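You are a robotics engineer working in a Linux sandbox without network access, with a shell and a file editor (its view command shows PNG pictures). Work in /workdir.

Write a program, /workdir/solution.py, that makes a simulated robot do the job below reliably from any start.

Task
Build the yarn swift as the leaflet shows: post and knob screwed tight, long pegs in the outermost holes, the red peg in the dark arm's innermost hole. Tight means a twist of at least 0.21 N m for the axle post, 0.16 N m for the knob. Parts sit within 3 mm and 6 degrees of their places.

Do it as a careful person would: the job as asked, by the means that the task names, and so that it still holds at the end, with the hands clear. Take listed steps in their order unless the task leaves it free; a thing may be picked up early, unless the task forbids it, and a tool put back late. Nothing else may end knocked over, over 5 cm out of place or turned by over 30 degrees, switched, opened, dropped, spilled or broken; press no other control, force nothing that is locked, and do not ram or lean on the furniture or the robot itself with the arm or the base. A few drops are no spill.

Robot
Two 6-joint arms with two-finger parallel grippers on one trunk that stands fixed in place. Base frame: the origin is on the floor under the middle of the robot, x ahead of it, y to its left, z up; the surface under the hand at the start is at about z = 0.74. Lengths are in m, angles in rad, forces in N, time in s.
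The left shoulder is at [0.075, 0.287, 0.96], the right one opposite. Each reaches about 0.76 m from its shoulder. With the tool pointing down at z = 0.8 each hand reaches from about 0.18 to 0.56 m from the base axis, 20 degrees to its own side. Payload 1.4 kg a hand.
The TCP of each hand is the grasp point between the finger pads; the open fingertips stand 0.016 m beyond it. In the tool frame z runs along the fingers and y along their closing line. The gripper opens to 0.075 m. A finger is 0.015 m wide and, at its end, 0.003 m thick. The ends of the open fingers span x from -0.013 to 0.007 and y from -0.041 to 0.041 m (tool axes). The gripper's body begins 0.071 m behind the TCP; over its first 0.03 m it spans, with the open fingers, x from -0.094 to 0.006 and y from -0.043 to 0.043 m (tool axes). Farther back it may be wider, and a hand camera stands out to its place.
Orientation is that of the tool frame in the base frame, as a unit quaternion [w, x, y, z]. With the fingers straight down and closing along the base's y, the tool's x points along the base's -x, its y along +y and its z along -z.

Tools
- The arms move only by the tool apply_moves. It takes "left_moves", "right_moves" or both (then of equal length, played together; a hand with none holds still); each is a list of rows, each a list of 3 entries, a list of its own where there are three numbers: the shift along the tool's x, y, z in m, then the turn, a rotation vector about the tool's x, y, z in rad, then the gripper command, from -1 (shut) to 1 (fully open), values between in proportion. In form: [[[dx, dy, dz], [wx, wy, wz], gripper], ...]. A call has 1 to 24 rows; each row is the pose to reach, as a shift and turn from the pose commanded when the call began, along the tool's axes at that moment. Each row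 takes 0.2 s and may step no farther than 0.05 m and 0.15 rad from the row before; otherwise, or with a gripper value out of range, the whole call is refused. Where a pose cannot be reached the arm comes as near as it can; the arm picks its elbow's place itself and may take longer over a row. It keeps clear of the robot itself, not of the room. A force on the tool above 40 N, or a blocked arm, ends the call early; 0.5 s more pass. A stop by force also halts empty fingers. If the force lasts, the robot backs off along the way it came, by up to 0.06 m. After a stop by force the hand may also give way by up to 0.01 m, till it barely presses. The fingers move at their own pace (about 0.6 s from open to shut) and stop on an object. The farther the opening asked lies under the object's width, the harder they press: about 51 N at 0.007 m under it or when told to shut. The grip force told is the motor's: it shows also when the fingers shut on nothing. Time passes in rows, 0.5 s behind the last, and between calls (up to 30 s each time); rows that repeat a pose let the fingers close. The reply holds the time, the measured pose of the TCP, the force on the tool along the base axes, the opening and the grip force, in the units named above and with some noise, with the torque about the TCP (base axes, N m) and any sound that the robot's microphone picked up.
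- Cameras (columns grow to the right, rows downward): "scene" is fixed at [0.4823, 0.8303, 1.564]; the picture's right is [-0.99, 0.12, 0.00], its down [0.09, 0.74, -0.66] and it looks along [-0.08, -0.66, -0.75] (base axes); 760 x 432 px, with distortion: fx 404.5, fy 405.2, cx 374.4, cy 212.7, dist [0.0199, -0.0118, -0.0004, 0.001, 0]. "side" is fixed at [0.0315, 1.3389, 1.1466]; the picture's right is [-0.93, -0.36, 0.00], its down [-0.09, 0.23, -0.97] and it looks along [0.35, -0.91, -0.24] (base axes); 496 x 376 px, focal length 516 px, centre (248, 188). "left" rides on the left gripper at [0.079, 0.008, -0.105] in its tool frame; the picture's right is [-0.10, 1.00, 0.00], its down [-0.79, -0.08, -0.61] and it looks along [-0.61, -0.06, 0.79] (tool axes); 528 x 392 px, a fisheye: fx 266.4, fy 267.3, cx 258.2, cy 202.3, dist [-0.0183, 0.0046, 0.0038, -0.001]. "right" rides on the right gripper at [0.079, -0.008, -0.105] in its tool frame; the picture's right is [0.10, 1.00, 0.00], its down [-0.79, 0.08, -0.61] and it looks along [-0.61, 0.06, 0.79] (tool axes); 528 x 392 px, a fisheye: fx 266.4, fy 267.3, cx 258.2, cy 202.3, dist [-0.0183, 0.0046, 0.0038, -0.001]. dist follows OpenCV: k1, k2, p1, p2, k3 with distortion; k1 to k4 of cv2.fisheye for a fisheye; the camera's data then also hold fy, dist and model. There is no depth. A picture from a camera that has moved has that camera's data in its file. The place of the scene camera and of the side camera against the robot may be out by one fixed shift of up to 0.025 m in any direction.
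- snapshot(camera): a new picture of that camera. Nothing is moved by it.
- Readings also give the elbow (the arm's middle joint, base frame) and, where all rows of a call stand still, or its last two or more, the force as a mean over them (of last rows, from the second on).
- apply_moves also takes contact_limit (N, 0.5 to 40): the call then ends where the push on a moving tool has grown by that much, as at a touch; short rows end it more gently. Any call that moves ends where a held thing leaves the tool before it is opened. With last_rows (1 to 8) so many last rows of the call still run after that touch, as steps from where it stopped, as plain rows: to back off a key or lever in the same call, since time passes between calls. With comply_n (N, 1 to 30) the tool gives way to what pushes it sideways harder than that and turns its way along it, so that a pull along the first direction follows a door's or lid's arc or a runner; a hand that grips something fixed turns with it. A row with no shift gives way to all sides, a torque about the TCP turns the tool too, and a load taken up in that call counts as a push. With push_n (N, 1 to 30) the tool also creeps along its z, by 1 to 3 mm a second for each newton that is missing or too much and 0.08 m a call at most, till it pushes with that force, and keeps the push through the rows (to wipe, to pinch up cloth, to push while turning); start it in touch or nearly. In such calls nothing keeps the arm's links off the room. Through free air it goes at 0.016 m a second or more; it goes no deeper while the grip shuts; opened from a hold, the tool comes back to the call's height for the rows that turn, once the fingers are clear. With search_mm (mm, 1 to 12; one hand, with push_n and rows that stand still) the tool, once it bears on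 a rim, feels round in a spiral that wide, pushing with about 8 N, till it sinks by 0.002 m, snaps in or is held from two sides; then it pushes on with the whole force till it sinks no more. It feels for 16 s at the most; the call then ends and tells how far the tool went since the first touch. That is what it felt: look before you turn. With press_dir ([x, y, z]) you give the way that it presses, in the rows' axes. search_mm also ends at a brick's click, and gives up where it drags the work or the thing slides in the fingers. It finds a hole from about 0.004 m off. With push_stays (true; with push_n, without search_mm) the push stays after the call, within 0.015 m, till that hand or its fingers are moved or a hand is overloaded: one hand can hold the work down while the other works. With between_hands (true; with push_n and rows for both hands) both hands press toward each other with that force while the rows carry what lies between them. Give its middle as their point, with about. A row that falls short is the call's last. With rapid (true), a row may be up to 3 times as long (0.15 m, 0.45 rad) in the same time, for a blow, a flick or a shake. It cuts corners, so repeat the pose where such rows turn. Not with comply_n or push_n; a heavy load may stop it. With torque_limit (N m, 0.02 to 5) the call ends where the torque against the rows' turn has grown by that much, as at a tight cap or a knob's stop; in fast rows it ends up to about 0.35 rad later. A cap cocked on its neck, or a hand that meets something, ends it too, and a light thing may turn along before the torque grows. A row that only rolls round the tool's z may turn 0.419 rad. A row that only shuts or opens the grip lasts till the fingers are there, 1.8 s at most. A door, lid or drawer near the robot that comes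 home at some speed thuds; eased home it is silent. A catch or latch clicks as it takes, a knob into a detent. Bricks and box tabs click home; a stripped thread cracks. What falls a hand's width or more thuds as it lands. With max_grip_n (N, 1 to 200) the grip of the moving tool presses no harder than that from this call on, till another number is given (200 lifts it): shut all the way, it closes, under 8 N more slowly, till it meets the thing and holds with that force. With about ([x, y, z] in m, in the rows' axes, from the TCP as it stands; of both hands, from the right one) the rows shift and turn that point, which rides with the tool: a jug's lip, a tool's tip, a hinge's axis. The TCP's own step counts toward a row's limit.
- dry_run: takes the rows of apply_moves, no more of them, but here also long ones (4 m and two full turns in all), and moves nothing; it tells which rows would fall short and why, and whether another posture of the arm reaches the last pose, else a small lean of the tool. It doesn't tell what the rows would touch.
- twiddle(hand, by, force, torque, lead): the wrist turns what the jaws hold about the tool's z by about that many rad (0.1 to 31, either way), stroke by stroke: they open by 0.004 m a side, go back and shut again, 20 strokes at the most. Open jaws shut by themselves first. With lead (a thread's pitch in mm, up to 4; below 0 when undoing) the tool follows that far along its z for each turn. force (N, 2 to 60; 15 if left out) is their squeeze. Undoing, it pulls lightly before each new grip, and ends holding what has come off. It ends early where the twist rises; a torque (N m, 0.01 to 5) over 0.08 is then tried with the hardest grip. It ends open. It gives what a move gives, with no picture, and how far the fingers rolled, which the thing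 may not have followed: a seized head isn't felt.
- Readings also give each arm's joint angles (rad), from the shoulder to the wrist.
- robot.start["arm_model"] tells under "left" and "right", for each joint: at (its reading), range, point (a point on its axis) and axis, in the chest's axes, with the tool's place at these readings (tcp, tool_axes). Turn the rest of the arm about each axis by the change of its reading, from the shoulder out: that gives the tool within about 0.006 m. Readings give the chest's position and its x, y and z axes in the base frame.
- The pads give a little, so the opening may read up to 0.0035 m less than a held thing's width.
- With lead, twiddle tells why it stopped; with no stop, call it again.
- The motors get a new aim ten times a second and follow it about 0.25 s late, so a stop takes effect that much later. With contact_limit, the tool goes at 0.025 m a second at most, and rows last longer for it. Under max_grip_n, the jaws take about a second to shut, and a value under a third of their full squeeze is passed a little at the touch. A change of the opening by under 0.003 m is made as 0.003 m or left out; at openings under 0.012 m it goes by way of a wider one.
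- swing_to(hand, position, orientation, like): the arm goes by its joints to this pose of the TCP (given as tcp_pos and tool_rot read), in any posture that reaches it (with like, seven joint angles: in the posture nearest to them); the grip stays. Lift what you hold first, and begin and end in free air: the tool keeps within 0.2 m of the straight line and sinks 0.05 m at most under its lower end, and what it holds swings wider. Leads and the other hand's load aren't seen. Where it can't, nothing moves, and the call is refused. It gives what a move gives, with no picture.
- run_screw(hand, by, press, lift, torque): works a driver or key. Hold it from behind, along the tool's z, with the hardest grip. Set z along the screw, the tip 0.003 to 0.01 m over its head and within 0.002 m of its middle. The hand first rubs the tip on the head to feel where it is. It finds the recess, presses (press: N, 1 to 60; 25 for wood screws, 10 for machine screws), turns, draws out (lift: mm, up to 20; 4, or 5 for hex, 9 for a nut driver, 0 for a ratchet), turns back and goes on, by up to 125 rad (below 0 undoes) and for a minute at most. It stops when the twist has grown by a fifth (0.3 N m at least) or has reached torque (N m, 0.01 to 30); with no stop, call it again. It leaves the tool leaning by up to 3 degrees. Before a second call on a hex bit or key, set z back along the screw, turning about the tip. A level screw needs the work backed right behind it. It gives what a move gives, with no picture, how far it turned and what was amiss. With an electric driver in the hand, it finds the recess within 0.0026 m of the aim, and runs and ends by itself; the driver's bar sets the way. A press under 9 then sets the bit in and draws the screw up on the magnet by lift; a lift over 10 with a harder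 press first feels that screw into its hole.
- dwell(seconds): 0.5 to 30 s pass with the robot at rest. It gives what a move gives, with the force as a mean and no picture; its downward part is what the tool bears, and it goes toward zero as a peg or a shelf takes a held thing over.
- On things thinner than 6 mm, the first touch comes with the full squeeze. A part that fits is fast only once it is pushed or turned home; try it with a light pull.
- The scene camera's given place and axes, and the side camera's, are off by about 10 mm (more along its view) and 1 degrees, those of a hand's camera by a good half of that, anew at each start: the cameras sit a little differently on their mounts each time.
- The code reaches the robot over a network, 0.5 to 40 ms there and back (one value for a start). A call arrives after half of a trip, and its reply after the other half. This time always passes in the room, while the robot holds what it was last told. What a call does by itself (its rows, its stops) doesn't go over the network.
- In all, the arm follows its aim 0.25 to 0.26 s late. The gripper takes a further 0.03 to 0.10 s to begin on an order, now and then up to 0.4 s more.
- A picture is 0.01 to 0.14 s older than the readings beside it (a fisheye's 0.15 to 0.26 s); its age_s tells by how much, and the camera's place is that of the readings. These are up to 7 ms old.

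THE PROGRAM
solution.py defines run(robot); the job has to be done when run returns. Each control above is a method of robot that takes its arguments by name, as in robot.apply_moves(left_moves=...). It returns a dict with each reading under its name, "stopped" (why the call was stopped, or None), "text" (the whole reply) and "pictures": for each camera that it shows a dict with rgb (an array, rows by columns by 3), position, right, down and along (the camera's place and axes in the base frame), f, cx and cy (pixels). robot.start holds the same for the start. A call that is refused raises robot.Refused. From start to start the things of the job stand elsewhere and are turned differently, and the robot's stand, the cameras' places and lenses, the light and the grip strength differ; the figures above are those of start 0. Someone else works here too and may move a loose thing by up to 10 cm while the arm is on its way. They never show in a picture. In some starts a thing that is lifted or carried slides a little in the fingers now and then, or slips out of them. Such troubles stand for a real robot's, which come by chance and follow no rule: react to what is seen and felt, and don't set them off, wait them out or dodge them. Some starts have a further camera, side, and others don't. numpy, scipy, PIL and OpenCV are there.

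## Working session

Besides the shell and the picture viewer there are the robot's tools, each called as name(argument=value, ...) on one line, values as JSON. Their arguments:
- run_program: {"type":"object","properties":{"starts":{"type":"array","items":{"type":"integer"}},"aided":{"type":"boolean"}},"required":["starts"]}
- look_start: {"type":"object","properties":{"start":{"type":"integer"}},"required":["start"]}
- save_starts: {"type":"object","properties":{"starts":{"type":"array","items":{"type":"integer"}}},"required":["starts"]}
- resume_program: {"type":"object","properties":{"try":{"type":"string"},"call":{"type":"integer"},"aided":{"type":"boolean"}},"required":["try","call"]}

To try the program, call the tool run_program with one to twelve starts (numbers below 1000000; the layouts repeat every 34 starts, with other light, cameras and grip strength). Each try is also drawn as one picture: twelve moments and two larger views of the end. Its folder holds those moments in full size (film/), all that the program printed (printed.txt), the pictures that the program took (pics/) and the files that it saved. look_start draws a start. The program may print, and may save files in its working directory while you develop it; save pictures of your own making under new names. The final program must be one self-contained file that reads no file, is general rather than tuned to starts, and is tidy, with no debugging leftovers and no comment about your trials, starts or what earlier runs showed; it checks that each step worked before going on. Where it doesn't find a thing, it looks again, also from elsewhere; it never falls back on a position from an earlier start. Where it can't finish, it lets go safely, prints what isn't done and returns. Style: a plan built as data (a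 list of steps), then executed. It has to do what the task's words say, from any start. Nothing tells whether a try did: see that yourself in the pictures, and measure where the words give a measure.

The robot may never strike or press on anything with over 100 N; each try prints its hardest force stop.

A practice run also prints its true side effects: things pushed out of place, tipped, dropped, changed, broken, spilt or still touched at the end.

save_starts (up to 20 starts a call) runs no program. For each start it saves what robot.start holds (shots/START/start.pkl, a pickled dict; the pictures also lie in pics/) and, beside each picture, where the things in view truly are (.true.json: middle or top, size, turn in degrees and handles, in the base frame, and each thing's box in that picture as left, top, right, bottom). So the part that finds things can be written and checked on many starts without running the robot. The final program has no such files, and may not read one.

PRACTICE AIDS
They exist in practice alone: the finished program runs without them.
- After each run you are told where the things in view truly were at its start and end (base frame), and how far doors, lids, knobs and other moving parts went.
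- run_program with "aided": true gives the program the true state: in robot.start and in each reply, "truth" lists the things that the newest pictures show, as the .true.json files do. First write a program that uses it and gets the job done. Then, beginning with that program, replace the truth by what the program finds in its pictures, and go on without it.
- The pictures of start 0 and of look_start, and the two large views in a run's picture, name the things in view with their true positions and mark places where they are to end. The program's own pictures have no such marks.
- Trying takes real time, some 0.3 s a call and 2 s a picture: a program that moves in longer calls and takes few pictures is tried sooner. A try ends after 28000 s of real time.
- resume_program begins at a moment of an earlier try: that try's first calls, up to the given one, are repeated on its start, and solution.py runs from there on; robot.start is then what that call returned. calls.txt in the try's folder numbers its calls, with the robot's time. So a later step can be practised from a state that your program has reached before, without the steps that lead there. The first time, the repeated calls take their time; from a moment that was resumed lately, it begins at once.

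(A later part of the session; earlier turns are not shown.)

View /workdir/v/b.png

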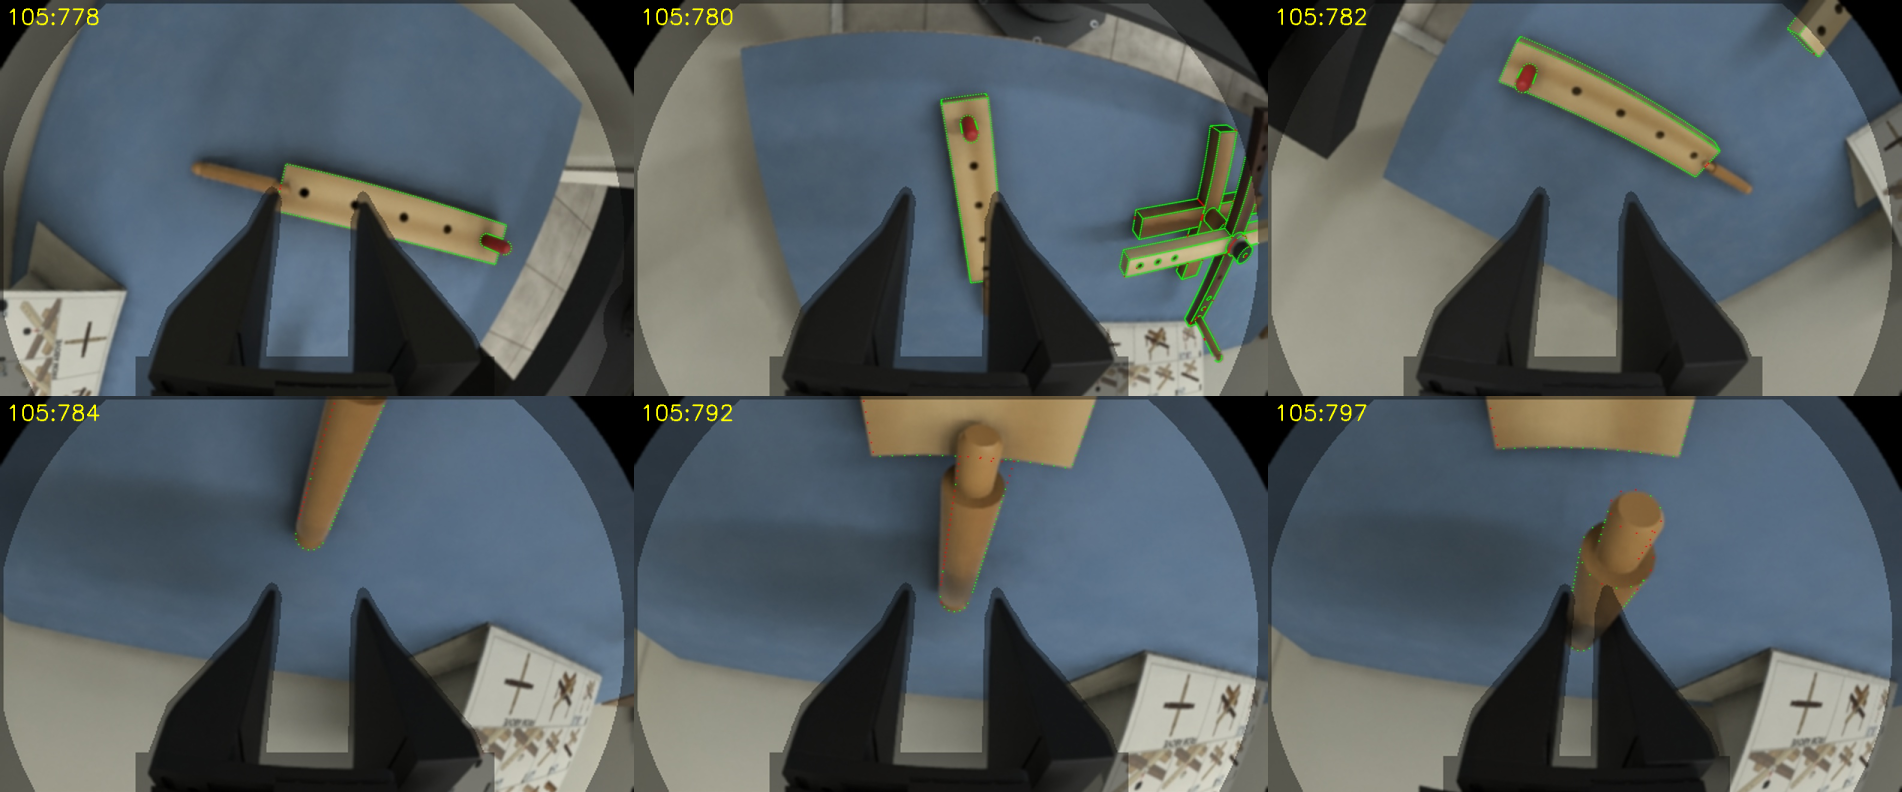

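View /workdir/v/a.png

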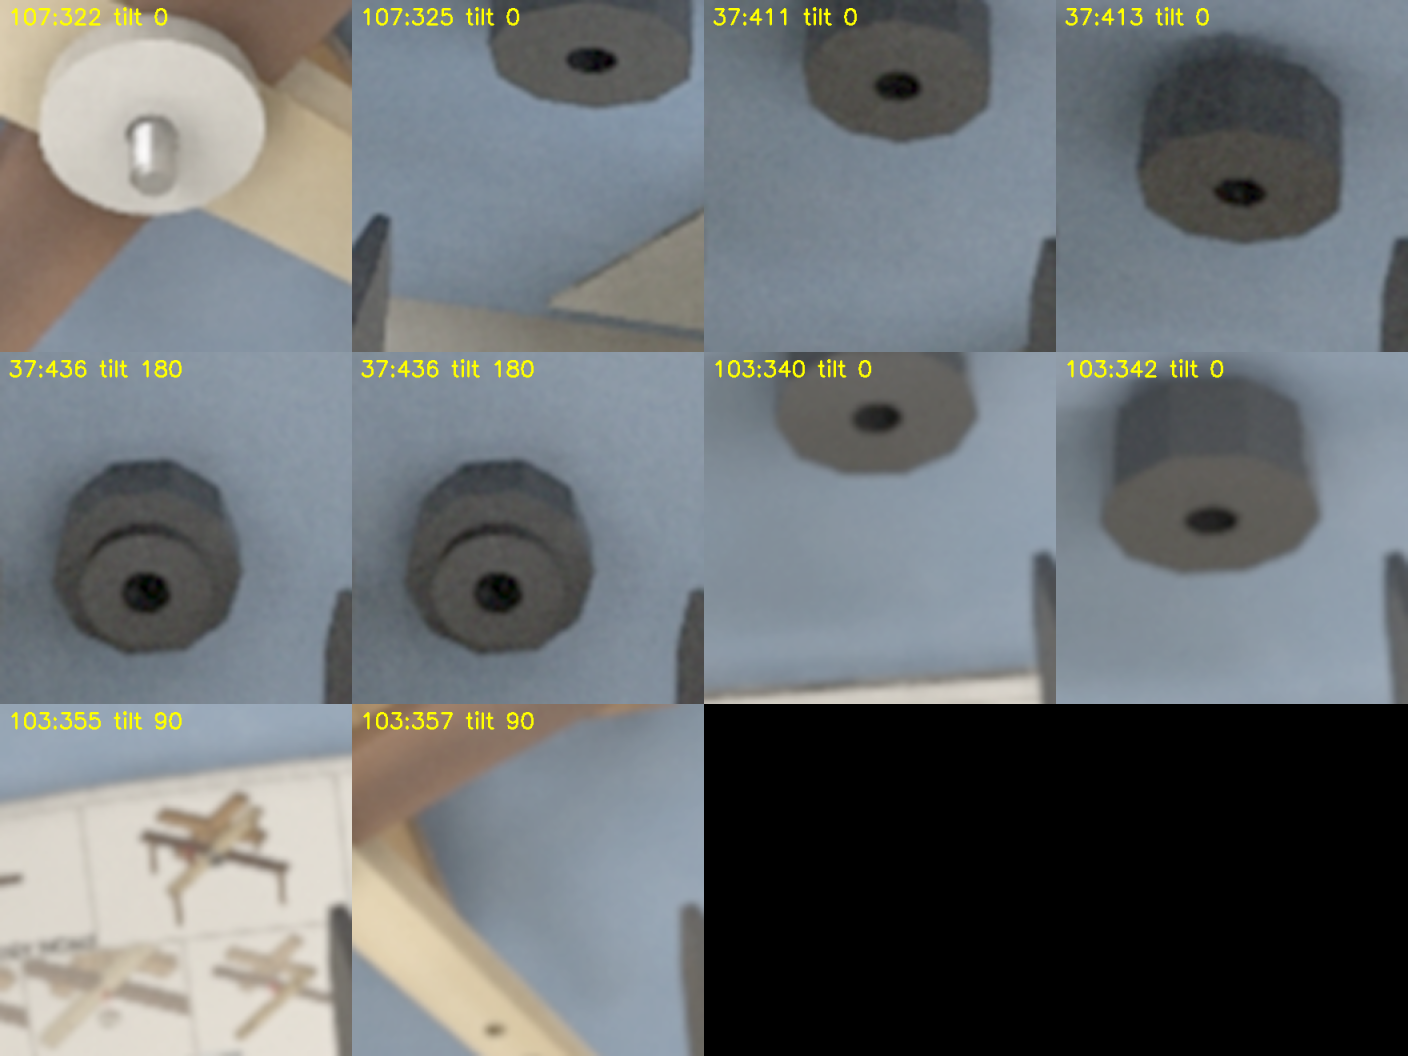

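```bash
cd /workdir; wc -l src/*.py; cat solution.py; cat src/e_world.py
```

```text
   147 src/a_geom.py
   108 src/b_arm.py
   169 src/c_shapes.py
   162 src/d_view.py
   303 src/e_world.py
   311 src/f_find.py
   148 src/g_space.py
   142 src/h_rig.py
   208 src/i_eyes.py
   235 src/j_grasps.py
    72 src/k_site.py
   172 src/l_hands.py
   288 src/m_fitting.py
   273 src/n_builder.py
    50 src/z_plan.py
  2788 total
import sys; sys.path.insert(0,'/workdir')
from x import go
def run(robot): go(robot,chance=0.15)


# ---------------------------------------------------------------- what is believed to be where

def spread(shift, turn):
    """Six standard deviations from those of the shift in mm and the turn in degrees."""
    return np.r_[np.broadcast_to(shift, 3) * MM, np.broadcast_to(turn, 3) * DEG]


ANYWHERE = spread(30, 20)
ON_TABLE = spread((np.inf, np.inf, 0.1), (0.05, 0.05, np.inf))
# What may befall a part between two pictures.
CREEP = spread(0.5, 0.6)
SLIP = spread((5, 0.5, 5), (1, 8, 1))
JOSTLED = spread((1, 1, 0), (0, 0, 0.7))
NUDGED = spread((5, 5, 0), (0, 0, 4))
ROTOR_BUMPED = spread(0, (0.2, 0.2, 3))
# What all edges of a part in one picture may be off by together.
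PICTURE_BIAS = np.diag(spread(0.15, 0.06) ** 2)


class Arm:
    """An arm's readings, and the errors that lie between them and its true pose."""
    # Rows: stand (shift, turn); then by joint: zero, give under torque, backlash, passing slack.
    USUAL = np.array([spread(0, (0, -0.75, 0)), np.zeros(6), DEG * np.array([0, 0.06, 0.05, 0.4, 0.7, 0]),
                      DEG * np.array([-0.11, -0.03, -0.03, 0, 0, 0]), np.zeros(6)])
    DOUBT = np.array([spread(10, 0.35), spread(6, 2.8), DEG * np.array([0, 0.03, 0.04, 0.3, 0.4, 0]),
                      spread(0.8, 0.04), spread(1.2, 0.13)])

    def __init__(self, name):
        self.name, self.side = name, SIDES[name]
        self.parent, self.state = None, self.USUAL
        self.joints, self.drift = None, np.zeros(6)
        self.gap, self.table_tone, self.camera = FULL_GAP, None, None

    def correct(self, step):
        self.state = self.state + step.reshape(5, 6)

    def stand(self):
        pivot = frame((0.06, 0.3 * self.side, 0.9))
        return nudge(pivot, self.state[0]) @ inv(pivot)

    def true_joints(self, joints):
        _, zero, give, backlash, slack = self.state
        return joints + zero + give * gravity_torques(self.side, joints) + backlash * self.drift + slack

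    def tool_at(self, joints):
        return self.stand() @ forward(self.side, self.true_joints(joints))[0]

    def joints_for(self, tools):
        """Joint readings that put the true tool at these frames, and the stretch it takes."""
        joints, stretch = backward(self.side, inv(self.stand()) @ tools)
        return 2 * joints - self.true_joints(joints), stretch

    def bearing_down(self, tools, force):
        """The poses to aim at so that the soft joints press straight down at these frames."""
        joints = self.joints_for(tools)[0]
        frames, points, ways = forward(self.side, joints)
        torques = (ways * np.cross(frames[..., None, :3, 3] - points, -force * Z)).sum(-1)
        return self.tool_at(joints + torques / JOINT_STIFFNESS)

    def give_under(self, force):
        """How far a force shifts the tool beyond what the joints' readings tell."""
        slopes = joint_jacobian(self.side, self.joints)[:3]
        return slopes @ (self.USUAL[2] * (force @ slopes))

    @property
    def pose(self):
        return self.tool_at(self.joints)

    def jacobian(self, size):
        by_joint = joint_jacobian(self.side, self.true_joints(self.joints))
        matrix = np.zeros((6, size))
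        matrix[:, self.span] = np.hstack([
            carry((0.06, 0.3 * self.side, 0.9), self.pose[:3, 3]), by_joint,
            by_joint * gravity_torques(self.side, self.joints), by_joint * self.drift, by_joint])
        return matrix

    def balls(self, joints=None, gap=None):
        """Balls that fill the hand and then the links, for one posture or many."""
        joints = self.joints if joints is None else joints
        tools, points, _ = forward(self.side, self.true_joints(joints))
        hand = hand_balls(self.gap if gap is None else gap)
        centres = np.concatenate([apply(tools, hand[:, :3]), along_links(points, LINK_BALLS)], -2)
        radii = np.r_[hand[:, 3], [radius for _, _, radius in LINK_BALLS]]
        return np.concatenate([apply(self.stand(), centres), 0 * centres[..., :1] + radii[:, None]], -1)


class Body:
    """A part or a camera. Its state is its pose in its parent: an arm, a part or the room."""

    def __init__(self, name, shape=None, parent=None, local=None):
        self.name, self.shape, self.parent, self.state = name, shape, parent, local
        self.last_seen, self.grasp, self.in_doubt = frame((0.45, 0, TABLE)), None, False

    @property
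    def local(self):
        return self.state

    @property
    def pose(self):
        if self.state is None:
            raise Trouble(f"the {self.name} has moved")
        return self.parent.pose @ self.state if self.parent else self.state

    @property
    def root(self):
        return self.parent.root if isinstance(self.parent, Body) and self.parent.shape else self

    @property
    def mover(self):
        """The part with which this one moves: its root, or the dark arm that turns on the post."""
        return self if self.root is self or self.shape is DARK_ARM else self.parent.mover

    def rides_on(self, other):
        return self is other or self.root is not self and self.parent.rides_on(other)

    def correct(self, step):
        if self.state is not None:
            self.state = nudge(self.state, step)

    def jacobian(self, size):
        matrix = np.zeros((6, size))
        matrix[:, self.span] = np.eye(6)
        if self.parent is None:
            return matrix
        outer = self.parent.pose
        return both(outer) @ matrix + carry(outer[:3, 3], apply(outer, self.state[:3, 3])) @ self.parent.jacobian(size)


class World:
    """A Kalman filter over both arms, their cameras and all parts."""

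    def __init__(self, shapes):
        self.arms = {name: Arm(name) for name in SIDES}
        self.parts = {name: Body(name, shape) for name, shape in shapes.items()}
        self.members, self.cov, self.random = [], np.zeros((0, 0)), np.random.default_rng(0)
        for arm in self.arms.values():
            arm.camera = Body("camera", parent=arm, local=MOUNTS[arm.side])
            self.enrol(arm, Arm.DOUBT.ravel())
            self.enrol(arm.camera, spread((4, 4, 5.5), 0.4))
        for part in self.parts.values():
            self.enrol(part, ANYWHERE)

    def enrol(self, member, doubt):
        member.span = slice(len(self.cov), len(self.cov) + len(doubt))
        self.members.append(member)
        self.cov = linalg.block_diag(self.cov, np.diag(doubt ** 2))

    def known(self):
        return [part for part in self.parts.values() if part.root.state is not None]

    def other(self, arm):
        return next(other for other in self.arms.values() if other is not arm)

    def held_by(self, arm):
        return next((part for part in self.parts.values() if part.parent is arm), None)

    def remember(self):
        return self.cov.copy(), [(member.parent, member.state) for member in self.members]

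    def recall(self, memory):
        self.cov = memory[0].copy()
        for member, (parent, state) in zip(self.members, memory[1]):
            member.parent, member.state = parent, state

    @contextmanager
    def supposing(self, part, local):
        """For planning: the belief with a part at another pose in its parent."""
        state, part.state = part.state, local
        yield
        part.state = state

    def correct(self, step):
        for member in self.members:
            member.correct(step[member.span])

    def move_arm(self, arm, joints):
        """Takes new joint readings; the slack seen at the old ones fades with the way gone."""
        change = joints - (joints if arm.joints is None else arm.joints)
        arm.joints, arm.drift = joints, np.clip(arm.drift + change / 0.003, -1, 1)
        kept = np.exp(-np.abs(change) / 0.15 - norm(change) / 1.5 - 0.01)
        slack = np.arange(arm.span.stop - 6, arm.span.stop)
        arm.state = arm.state * np.r_[np.ones((4, 6)), [kept]]
        self.cov[slack] *= kept[:, None]
        self.cov[:, slack] *= kept
        self.cov[slack, slack] += Arm.DOUBT[4] ** 2 * (1 - kept ** 2)

    def revisit(self, view):
        """Takes an arm back, in thought, to where a picture was taken."""
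        if view.arm.joints is not view.joints:
            self.move_arm(view.arm, view.joints)
            view.arm.drift = view.drift
        view.camera = view.arm.camera.pose

    def forget(self, part):
        if part.root.state is not None:
            part.last_seen = part.pose
        part.parent = part.state = None

    def put(self, part, parent, local, doubt):
        """Forgets what was known of a part and starts from a new guess."""
        part.parent, part.state = parent, local
        self.cov[part.span] = self.cov[:, part.span] = 0
        self.loosen(part, doubt)

    def loosen(self, part, doubt):
        self.cov[part.span, part.span] += np.diag(doubt ** 2)

    def attach(self, part, parent):
        """Lets a part ride on another parent from where it is now."""
        size, pose = len(self.cov), part.pose
        change, rows = np.eye(size), part.jacobian(size)
        if parent is not None:
            rows = both(parent.pose).T @ (rows - carry(parent.pose[:3, 3], pose[:3, 3]) @ parent.jacobian(size))
            pose = inv(parent.pose) @ pose
        change[part.span] = rows
        part.parent, part.state, self.cov = parent, pose, change @ self.cov @ change.T

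    def pin(self, part, local, doubt):
        """Takes it as measured that a part has this pose in its parent, where doubt is finite."""
        used = np.isfinite(doubt)
        index = np.arange(part.span.start, part.span.stop)[used]
        gain = self.cov[:, index] @ np.linalg.inv(self.cov[np.ix_(index, index)] + np.diag(doubt[used] ** 2))
        self.correct(gain @ offset(part.local, local)[used])
        self.cov = self.cov - gain @ self.cov[index]

    def against(self, part, other):
        """Jacobian of a part's twist against another member, in the room's axes."""
        size = len(self.cov)
        return part.jacobian(size) - carry(other.pose[:3, 3], part.pose[:3, 3]) @ other.jacobian(size)

    def matches(self, view, targets, limit):
        screens = [([SHELF], frame())] + [(part.shape.solids, inv(part.pose)) for part in self.known()]
        found = {}
        for target in targets:
            link = self.against(target, view.arm.camera)
            shape, hiding = (view.fingers, []) if target is view.arm else (target.shape, screens)
            match = view.match(shape, target.pose, hiding, link @ self.cov @ link.T, limit)
            if match:
                found[target] = match, link
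        return found

    def rough_fit(self, view, found):
        """Searches at random for the best step in those ways in which the doubt spans pixels."""
        links = np.vstack([link for _, link in found.values()])
        values, vectors = np.linalg.eigh(links @ self.cov @ links.T)
        steps = self.cov @ links.T @ vectors[:, values > 1e-10] / np.sqrt(values[values > 1e-10])
        effects = [match.rows @ link @ steps / math.sqrt(len(match.rows)) for match, link in found.values()]
        _, sizes, ways = np.linalg.svd(np.vstack(effects), full_matrices=False)
        steps = steps @ ways[sizes > min(1.0, sizes[0] / 2)][:10].T
        mean, scatter = np.zeros(steps.shape[1]), 1.5 * np.eye(steps.shape[1])
        for blur in (6, 4, 3, 2):
            draws = self.random.multivariate_normal(mean, scatter, 1200)
            scores = sum(view.contrast(match, draws @ (link @ steps).T, blur) for match, link in found.values())
            best = draws[np.argsort(0.25 * (draws ** 2).sum(1) - scores)[:25]]
            mean, scatter = best[:10].mean(0), np.cov(best.T) + 0.02 * scatter
        return steps @ mean

    def fit(self, view, targets):
        """Corrects the belief by the targets' edges, searching ever closer to them."""
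        total, limit, final = np.zeros(len(self.cov)), 7.0, None
        found = self.matches(view, targets, 10.0)
        if any(np.median(match.reach) > 7 for match, _ in found.values()):
            total = self.rough_fit(view, found)
            self.correct(total)
        while found := self.matches(view, targets, limit):
            links = np.vstack([link for _, link in found.values()])
            shared, start = self.cov @ links.T, total
            for _ in range(3):
                terms = [self.weigh(match, link @ (total - start)) for match, link in found.values()]
                weight = linalg.block_diag(*[term[0] for term in terms])
                blend = np.linalg.inv(np.eye(len(links)) + weight @ links @ shared)
                total = shared @ blend @ (np.concatenate([term[1] for term in terms]) + weight @ links @ total)
            self.correct(total - start)
            final = shared @ blend @ weight @ shared.T
            if limit <= 2:
                break
            limit = max(2.0, 0.7 * max(match.reach.max() for match, _ in found.values()))
        if final is not None:
            self.cov = self.cov - (final + final.T) / 2
        view.camera = view.arm.camera.pose

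    @staticmethod
    def weigh(match, twist):
        """Information in a match about the twist, and its pull, with outliers toned down."""
        misses = match.shifts - match.rows @ twist
        scale = np.maximum(0.8, match.reach / 2.5)
        weights = match.weights * (match.strength > 0) / (1 + (misses / scale) ** 2) ** 2 / scale ** 2
        information = match.rows.T @ (match.rows * weights[:, None])
        soften = np.linalg.inv(np.eye(6) + information @ PICTURE_BIAS)
        return soften @ information, soften @ match.rows.T @ (weights * misses)

    def support(self, view, targets):
        """For the targets in view: the share of their outline that is there, and its length."""
        shares = {}
        for target, (match, _) in self.matches(view, targets, 2.0).items():
            hit = (match.strength > 0) & (np.abs(match.shifts) < 1.2)
            ways = unit(match.rows[:, :3]) * np.sqrt(match.weights * match.outline)[:, None]
            weakest = linalg.eigvalsh(ways[hit].T @ ways[hit] + 1.5 * np.eye(3), ways.T @ ways + 1.5 * np.eye(3))[0]
            length = (ways ** 2).sum()
            shares[target] = min((ways[hit] ** 2).sum() / (length + 1e-9), 1.3 * weakest), length
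        return shares
```

```bash
cd /workdir; cat src/g_space.py src/h_rig.py
```

```text
# ---------------------------------------------------------------- free space and paths

FINGERS = 2 * len(FINGER_BALLS)
TRANSIT_MARGIN = 0.025
# How far the leaflet leans back, at least, for its height.
LEAFLET_SLOPE = 0.4
# The robot keeps its hands, as it reads them, this far from its shelf.
SHELF_GUARD = 0.016
# How far the hand goes for a radian of each joint, roughly.
JOINT_REACH = np.array([0.5, 0.5, 0.4, 0.25, 0.25, 0.2])


class Room:
    """Where the table's top was seen. What lies beyond it counts as wall or leaflet."""

    def __init__(self):
        self.table = np.zeros(GRID.shape[:2], bool)
        self.map_edges()

    def add(self, view):
        blue, = from_above(view, 0, view.likeness(BLUE))
        self.table |= ndimage.binary_opening(blue > 0.5, iterations=2)

    def map_edges(self, parts=()):
        table = self.table.copy()
        for part in parts:
            for solid in part.shape.solids:
                table |= distance_to(apply(inv(part.pose), GRID + 0.008 * Z), solid) < 0.012
        table = ndimage.binary_fill_holes(ndimage.binary_closing(table, iterations=4))
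        x, y = GRID[..., 0], GRID[..., 1]
        near = (x < 0.5) & (y > -0.38) & (y < 0.58) | (x < 0.32) & (y > -0.42) & (y < 0.7)
        hull = cv2.convexHull(cv2.findNonZero(np.uint8(table | near)))
        self.inland, self.to_leaflet, self.to_wall = (
            CELL * ndimage.distance_transform_edt(area)
            for area in (table, table | near, cv2.fillPoly(np.uint8(0 * near), [hull], 1)))

    def may_be_table(self, point):
        under_shelf = distance_to(point * (1, 1, 0) + SHELF[2] * Z, SHELF) < -0.02
        return not under_shelf and (not self.table.any() or self.read(self.to_leaflet, point) > 0)

    def around(self, points):
        foot = points - LEAFLET_SLOPE * np.clip(points[..., 2:] - TABLE, 0, 0.3) * X
        return np.minimum(self.read(self.to_wall, points), self.read(self.to_leaflet, foot))

    @staticmethod
    def read(distances, points):
        cells = ((points[..., :2] - GRID[0, 0, :2]) / CELL).round().astype(int)
        cells = np.clip(cells, 0, np.subtract(distances.shape, 1))
        return distances[cells[..., 0], cells[..., 1]]


class Space:
    """All that an arm and its load have to keep clear of."""

    def __init__(self, room, parts, postures=()):
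        self.room, self.things = room, [(part.shape, part.pose) for part in parts]
        self.arm_balls = {arm.side: arm.balls(joints) for arm, joints in postures}

    def around(self, balls, enough=0.06):
        """Distance of each ball from the parts, the robot's trunk and the room."""
        centres, radii = balls[..., :3], balls[..., 3]
        distance = np.min([distance_to(centres, SHELF), distance_to(centres, MAST), self.room.around(centres)], 0)
        for shape, pose in self.things:
            local = apply(inv(pose), centres)
            near = distance_to(local, shape.bounds) < np.minimum(distance, radii + enough)
            for solid in shape.solids if near.any() else ():
                distance[near] = np.minimum(distance[near], distance_to(local[near], solid))
        return np.minimum(distance - radii, enough)

    def clearance(self, arm, joints, gap=None, load=None, grazing=0.0):
        """Least distance to anything, for each posture. The fingers may graze the table."""
        balls = arm.balls(joints, gap)
        moving, own, hand = balls[:, :-4], balls[:, -4:], balls[:, :-len(LINK_BALLS)]
        if load:
            held = apply(arm.tool_at(joints) @ load.local, load.shape.balls[:, :3])
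            held = np.concatenate([held, 0 * held[..., :1] + load.shape.balls[:, 3:]], -1)
            moving, hand = np.concatenate([moving, held], 1), np.concatenate([hand, held], 1)
        height = moving[..., 2] - moving[..., 3] - TABLE
        height[:, :FINGERS] += grazing * (height[:, :FINGERS] > -1.5 * MM)
        around = self.around(moving)
        around[:, :FINGERS] += grazing / 10
        least = [np.minimum(around, height).min(1), apart(hand, own)]
        as_read = apply(forward(arm.side, joints)[0], hand_balls(arm.gap if gap is None else gap)[:, :3])
        least.append((distance_to(as_read, SHELF) - balls[:, :as_read.shape[1], 3]).min(1) - SHELF_GUARD)
        least.append(apart(moving, self.arm_balls[-arm.side][None]) - 0.012)
        return np.min(least, 0)


def apart(balls, others):
    here, there = balls[..., :3], others[..., :3]
    squares = (here ** 2).sum(2)[..., None] + (there ** 2).sum(2)[:, None] - 2 * here @ there.swapaxes(1, 2)
    return (np.sqrt(np.abs(squares)) - balls[:, :, None, 3] - others[:, None, :, 3]).min((1, 2))


def freedom(joints, stretch):
    """The angle that is left to the nearest joint limit or to an elbow too straight to feel with."""
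    limits = np.minimum(joints - LOWEST, HIGHEST - joints).min(-1)
    elbow = (np.arccos(np.clip(stretch, -1, 1)) - 0.2) / 2.5
    return np.minimum(np.minimum(limits, elbow), 2.5 - joints[..., 2])


def through(postures, spacing=0.012):
    legs = [np.linspace(a, b, 2 + int(norm((b - a) * JOINT_REACH) / spacing))[1:]
            for a, b in zip(postures, postures[1:])]
    return np.concatenate([postures[:1]] + legs)


def find_path(space, arm, goal, gap, load, random):
    """Postures from the present one to the goal: straight, over the top, or by a detour."""
    ends = np.array([arm.joints, goal])
    at_ends = space.clearance(arm, ends, gap, load) - 2 * MM

    def raised(heights):
        joints = arm.joints_for(shifted(arm.tool_at(ends), np.outer(heights, Z)))[0]
        return np.clip(joints, LOWEST + [0.03, 0.03, 0.5, 0.03, 0.03, 0.03], HIGHEST - 0.03)

    def detour(scatter):
        tops = raised(random.uniform(0, 0.16, 2))
        middle = tops[0] + random.uniform(0, 1, 6) * (tops[1] - tops[0])
        middle += random.normal(0, scatter, 6) * [1, 0.7, 0.7, 0.3, 0.2, 2]
        return np.array([ends[0], tops[0], np.clip(middle, LOWEST + 0.03, HIGHEST - 0.03), tops[1], ends[1]])

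    def routes():
        yield ends
        for height in (0.03, 0.06, 0.1, 0.14):
            yield np.insert(ends, 1, raised([height, height]), 0)
        yield from sorted(map(detour, np.linspace(0.1, 0.6, 500)),
                          key=lambda route: norm(np.diff(route, axis=0) * JOINT_REACH).sum())

    best = (-np.inf, None)
    for route in routes():
        path = through(route)
        gone = np.r_[0, np.cumsum(norm(np.diff(path, axis=0) * JOINT_REACH))]
        margin = np.minimum(at_ends[0] + 0.15 * gone, at_ends[1] + 0.15 * (gone[-1] - gone))
        margin = np.minimum(margin, TRANSIT_MARGIN)
        spare = (space.clearance(arm, path[::3], gap, load) - margin[::3]).min()
        if spare > best[0] and path[:, 2].max() < max(2.5, ends[:, 2].max() + 0.01):
            clearance = space.clearance(arm, path, gap, load)
            spare = (clearance - margin).min()
            if spare >= 0:
                return path
            if spare > best[0] and clearance.min() > min(0.008, at_ends.min()):
                best = spare, path
    if best[1] is None:
        raise Trouble(f"no free way for the {arm.name} arm")
    return best[1]


# ---------------------------------------------------------------- talking to the robot

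ROWS_PER_CALL = 24


class Rig:
    """Moves the arms in terms of their true poses and keeps the belief up with the readings."""

    def __init__(self, robot):
        self.robot, self.world, self.room = robot, World(SHAPES), Room()
        self.arms, self.parts = list(self.world.arms.values()), self.world.parts
        self.aims, self.openings, self.shut = {}, dict.fromkeys(self.arms, FULL_GAP), set()
        self.take(robot.start)
        for arm in self.arms:
            self.resync(arm)

    def take(self, reply):
        self.reply = reply
        for arm in self.arms:
            joints = np.delete(self.reading(arm, "joint angles"), 2)
            # The position of the TCP is read more finely than the joints are.
            slopes = joint_jacobian(arm.side, joints)[:3]
            miss = self.reading(arm, "tcp_pos") - forward(arm.side, joints)[0][:3, 3]
            joints += slopes.T @ np.linalg.solve(slopes @ slopes.T + 0.04 * np.eye(3), miss)
            self.world.move_arm(arm, joints)
            arm.gap = float(self.reading(arm, "finger_gap"))

    def reading(self, arm, name):
        return np.array(self.reply[f"{arm.name}_{name}"])

    def call(self, control, **arguments):
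        try:
            self.take(getattr(self.robot, control)(**arguments))
        except self.robot.Refused as refusal:
            raise Trouble(f"{control} was refused: {refusal}") from refusal
        return self.reply

    def picture(self, arm):
        picture = self.robot.snapshot(camera=arm.name)["pictures"][arm.name]
        return View(picture, arm, self.world.other(arm))

    def resync(self, arm):
        self.aims[arm] = forward(arm.side, arm.joints)[0]

    def send(self, arm, aims, **options):
        """Plays frames, given as the tool is read, as rows. Tells whether all were played."""
        for first in range(0, len(aims), ROWS_PER_CALL):
            batch = aims[first:first + ROWS_PER_CALL]
            steps = inv(self.aims[arm]) @ batch
            grip = -1 if arm in self.shut else 2 * self.openings[arm] / FULL_GAP - 1
            rows = [[step[:3, 3].tolist(), rotvec(step).tolist(), grip] for step in steps]
            reply = self.call("apply_moves", **{f"{arm.name}_moves": rows}, **options)
            self.aims[arm] = batch[-1]
            if reply["stopped"] or "out of reach" in reply["text"] or "leant on" in reply["text"]:
                self.resync(arm)
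                return False
        return True

    def follow(self, arm, path, speed=1.0):
        """Goes along postures, easing in and out."""
        tools = forward(arm.side, path)[0]
        steps = inv(tools[:-1]) @ tools[1:]
        rows = np.r_[0, np.cumsum(np.maximum(norm(steps[:, :3, 3]) / 0.04, norm(rotvec(steps)) / 0.12) + 1e-9)]
        count = math.ceil(rows[-1] / speed) + 2
        pace = np.minimum(np.minimum(np.arange(count) + 1, np.arange(count)[::-1] + 1), 3).cumsum()
        places = np.r_[pace, pace[-1]] / pace[-1] * rows[-1]
        joints = np.stack([np.interp(places, rows, column) for column in path.T], -1)
        if not self.send(arm, forward(arm.side, joints)[0]):
            raise Trouble(f"the {arm.name} arm was stopped on its way")
        lag = offset(self.aims[arm], forward(arm.side, arm.joints)[0])
        if norm(lag[:3]) > 0.012 or norm(lag[3:]) > 2.5 * DEG:
            self.resync(arm)

    def obstacles(self, *without):
        return [part for part in self.world.known() if part.root.parent is None and part not in without]

    def go_to(self, arm, joints):
        """Takes a free path to a posture."""
        load = self.world.held_by(arm)
        space = Space(self.room, self.obstacles(), [(arm, arm.joints) for arm in self.arms])
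        gap = arm.gap if arm in self.shut else self.openings[arm]
        path = find_path(space, arm, joints, gap, load, self.world.random)
        self.follow(arm, path, 0.4 if load else 1.0)

    def go(self, arm, tool):
        self.go_to(arm, np.clip(arm.joints_for(tool)[0], LOWEST + 0.01, HIGHEST - 0.01))

    def aimed(self, arm):
        """The true pose that the present command stands for."""
        return arm.tool_at(backward(arm.side, self.aims[arm])[0])

    def trace(self, arm, tools, **options):
        """Plays true poses as rows."""
        return self.send(arm, forward(arm.side, arm.joints_for(np.asarray(tools))[0])[0], **options)

    def slide(self, arm, *tools, pace=0.012):
        """Goes in straight lines from pose to pose."""
        rows = [self.aimed(arm)]
        for tool in tools:
            start, twist = rows[-1], offset(rows[-1], tool)
            count = math.ceil(max(norm(twist[:3]) / pace, norm(twist[3:]) / 0.08, 1))
            rows += [nudge(start, twist * share) for share in np.linspace(0, 1, count + 1)[1:]] + [tool]
        if not self.trace(arm, rows[1:]):
            raise Trouble(f"the {arm.name} arm was stopped on its way")

    def shut_hand(self, arm):
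        self.shut.add(arm)
        self.send(arm, np.array([self.aims[arm]] * 3))

    def open_hand(self, arm, opening=None):
        self.shut.discard(arm)
        self.openings[arm] = opening or self.openings[arm]
        self.send(arm, np.array([self.aims[arm]] * 3))

    def grips(self, arm, part):
        width = part.shape.width_at(part.grasp)
        return abs(arm.gap - width + 0.001) < min(0.005, 0.6 * width)

    def lift(self, arm, height, pace=0.012):
        self.slide(arm, shifted(arm.pose, height * Z), pace=pace)


class Descent:
    """Lowers a hand step by step, learning how far it comes to rest from its command."""

    def __init__(self, rig, arm):
        self.rig, self.arm, self.lag, self.steps = rig, arm, np.zeros(6), 0

    def to(self, tool, lift=0.0, pace=0.002):
        """Comes down on a pose, after first rising over it if a lift is given."""
        aim = nudge(tool, -self.lag)
        self.rig.slide(self.arm, *[shifted(aim, lift * Z)] * (lift > 0), aim, pace=pace)
        return offset(tool, self.arm.pose)

    def learn(self, miss):
        self.steps += 1
        self.lag += np.clip(miss, -spread(10, 2), spread(10, 2)) / min(self.steps, 3)

    def through_air(self, tool, pace=0.004):
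        self.learn(self.to(tool, pace=pace))
```

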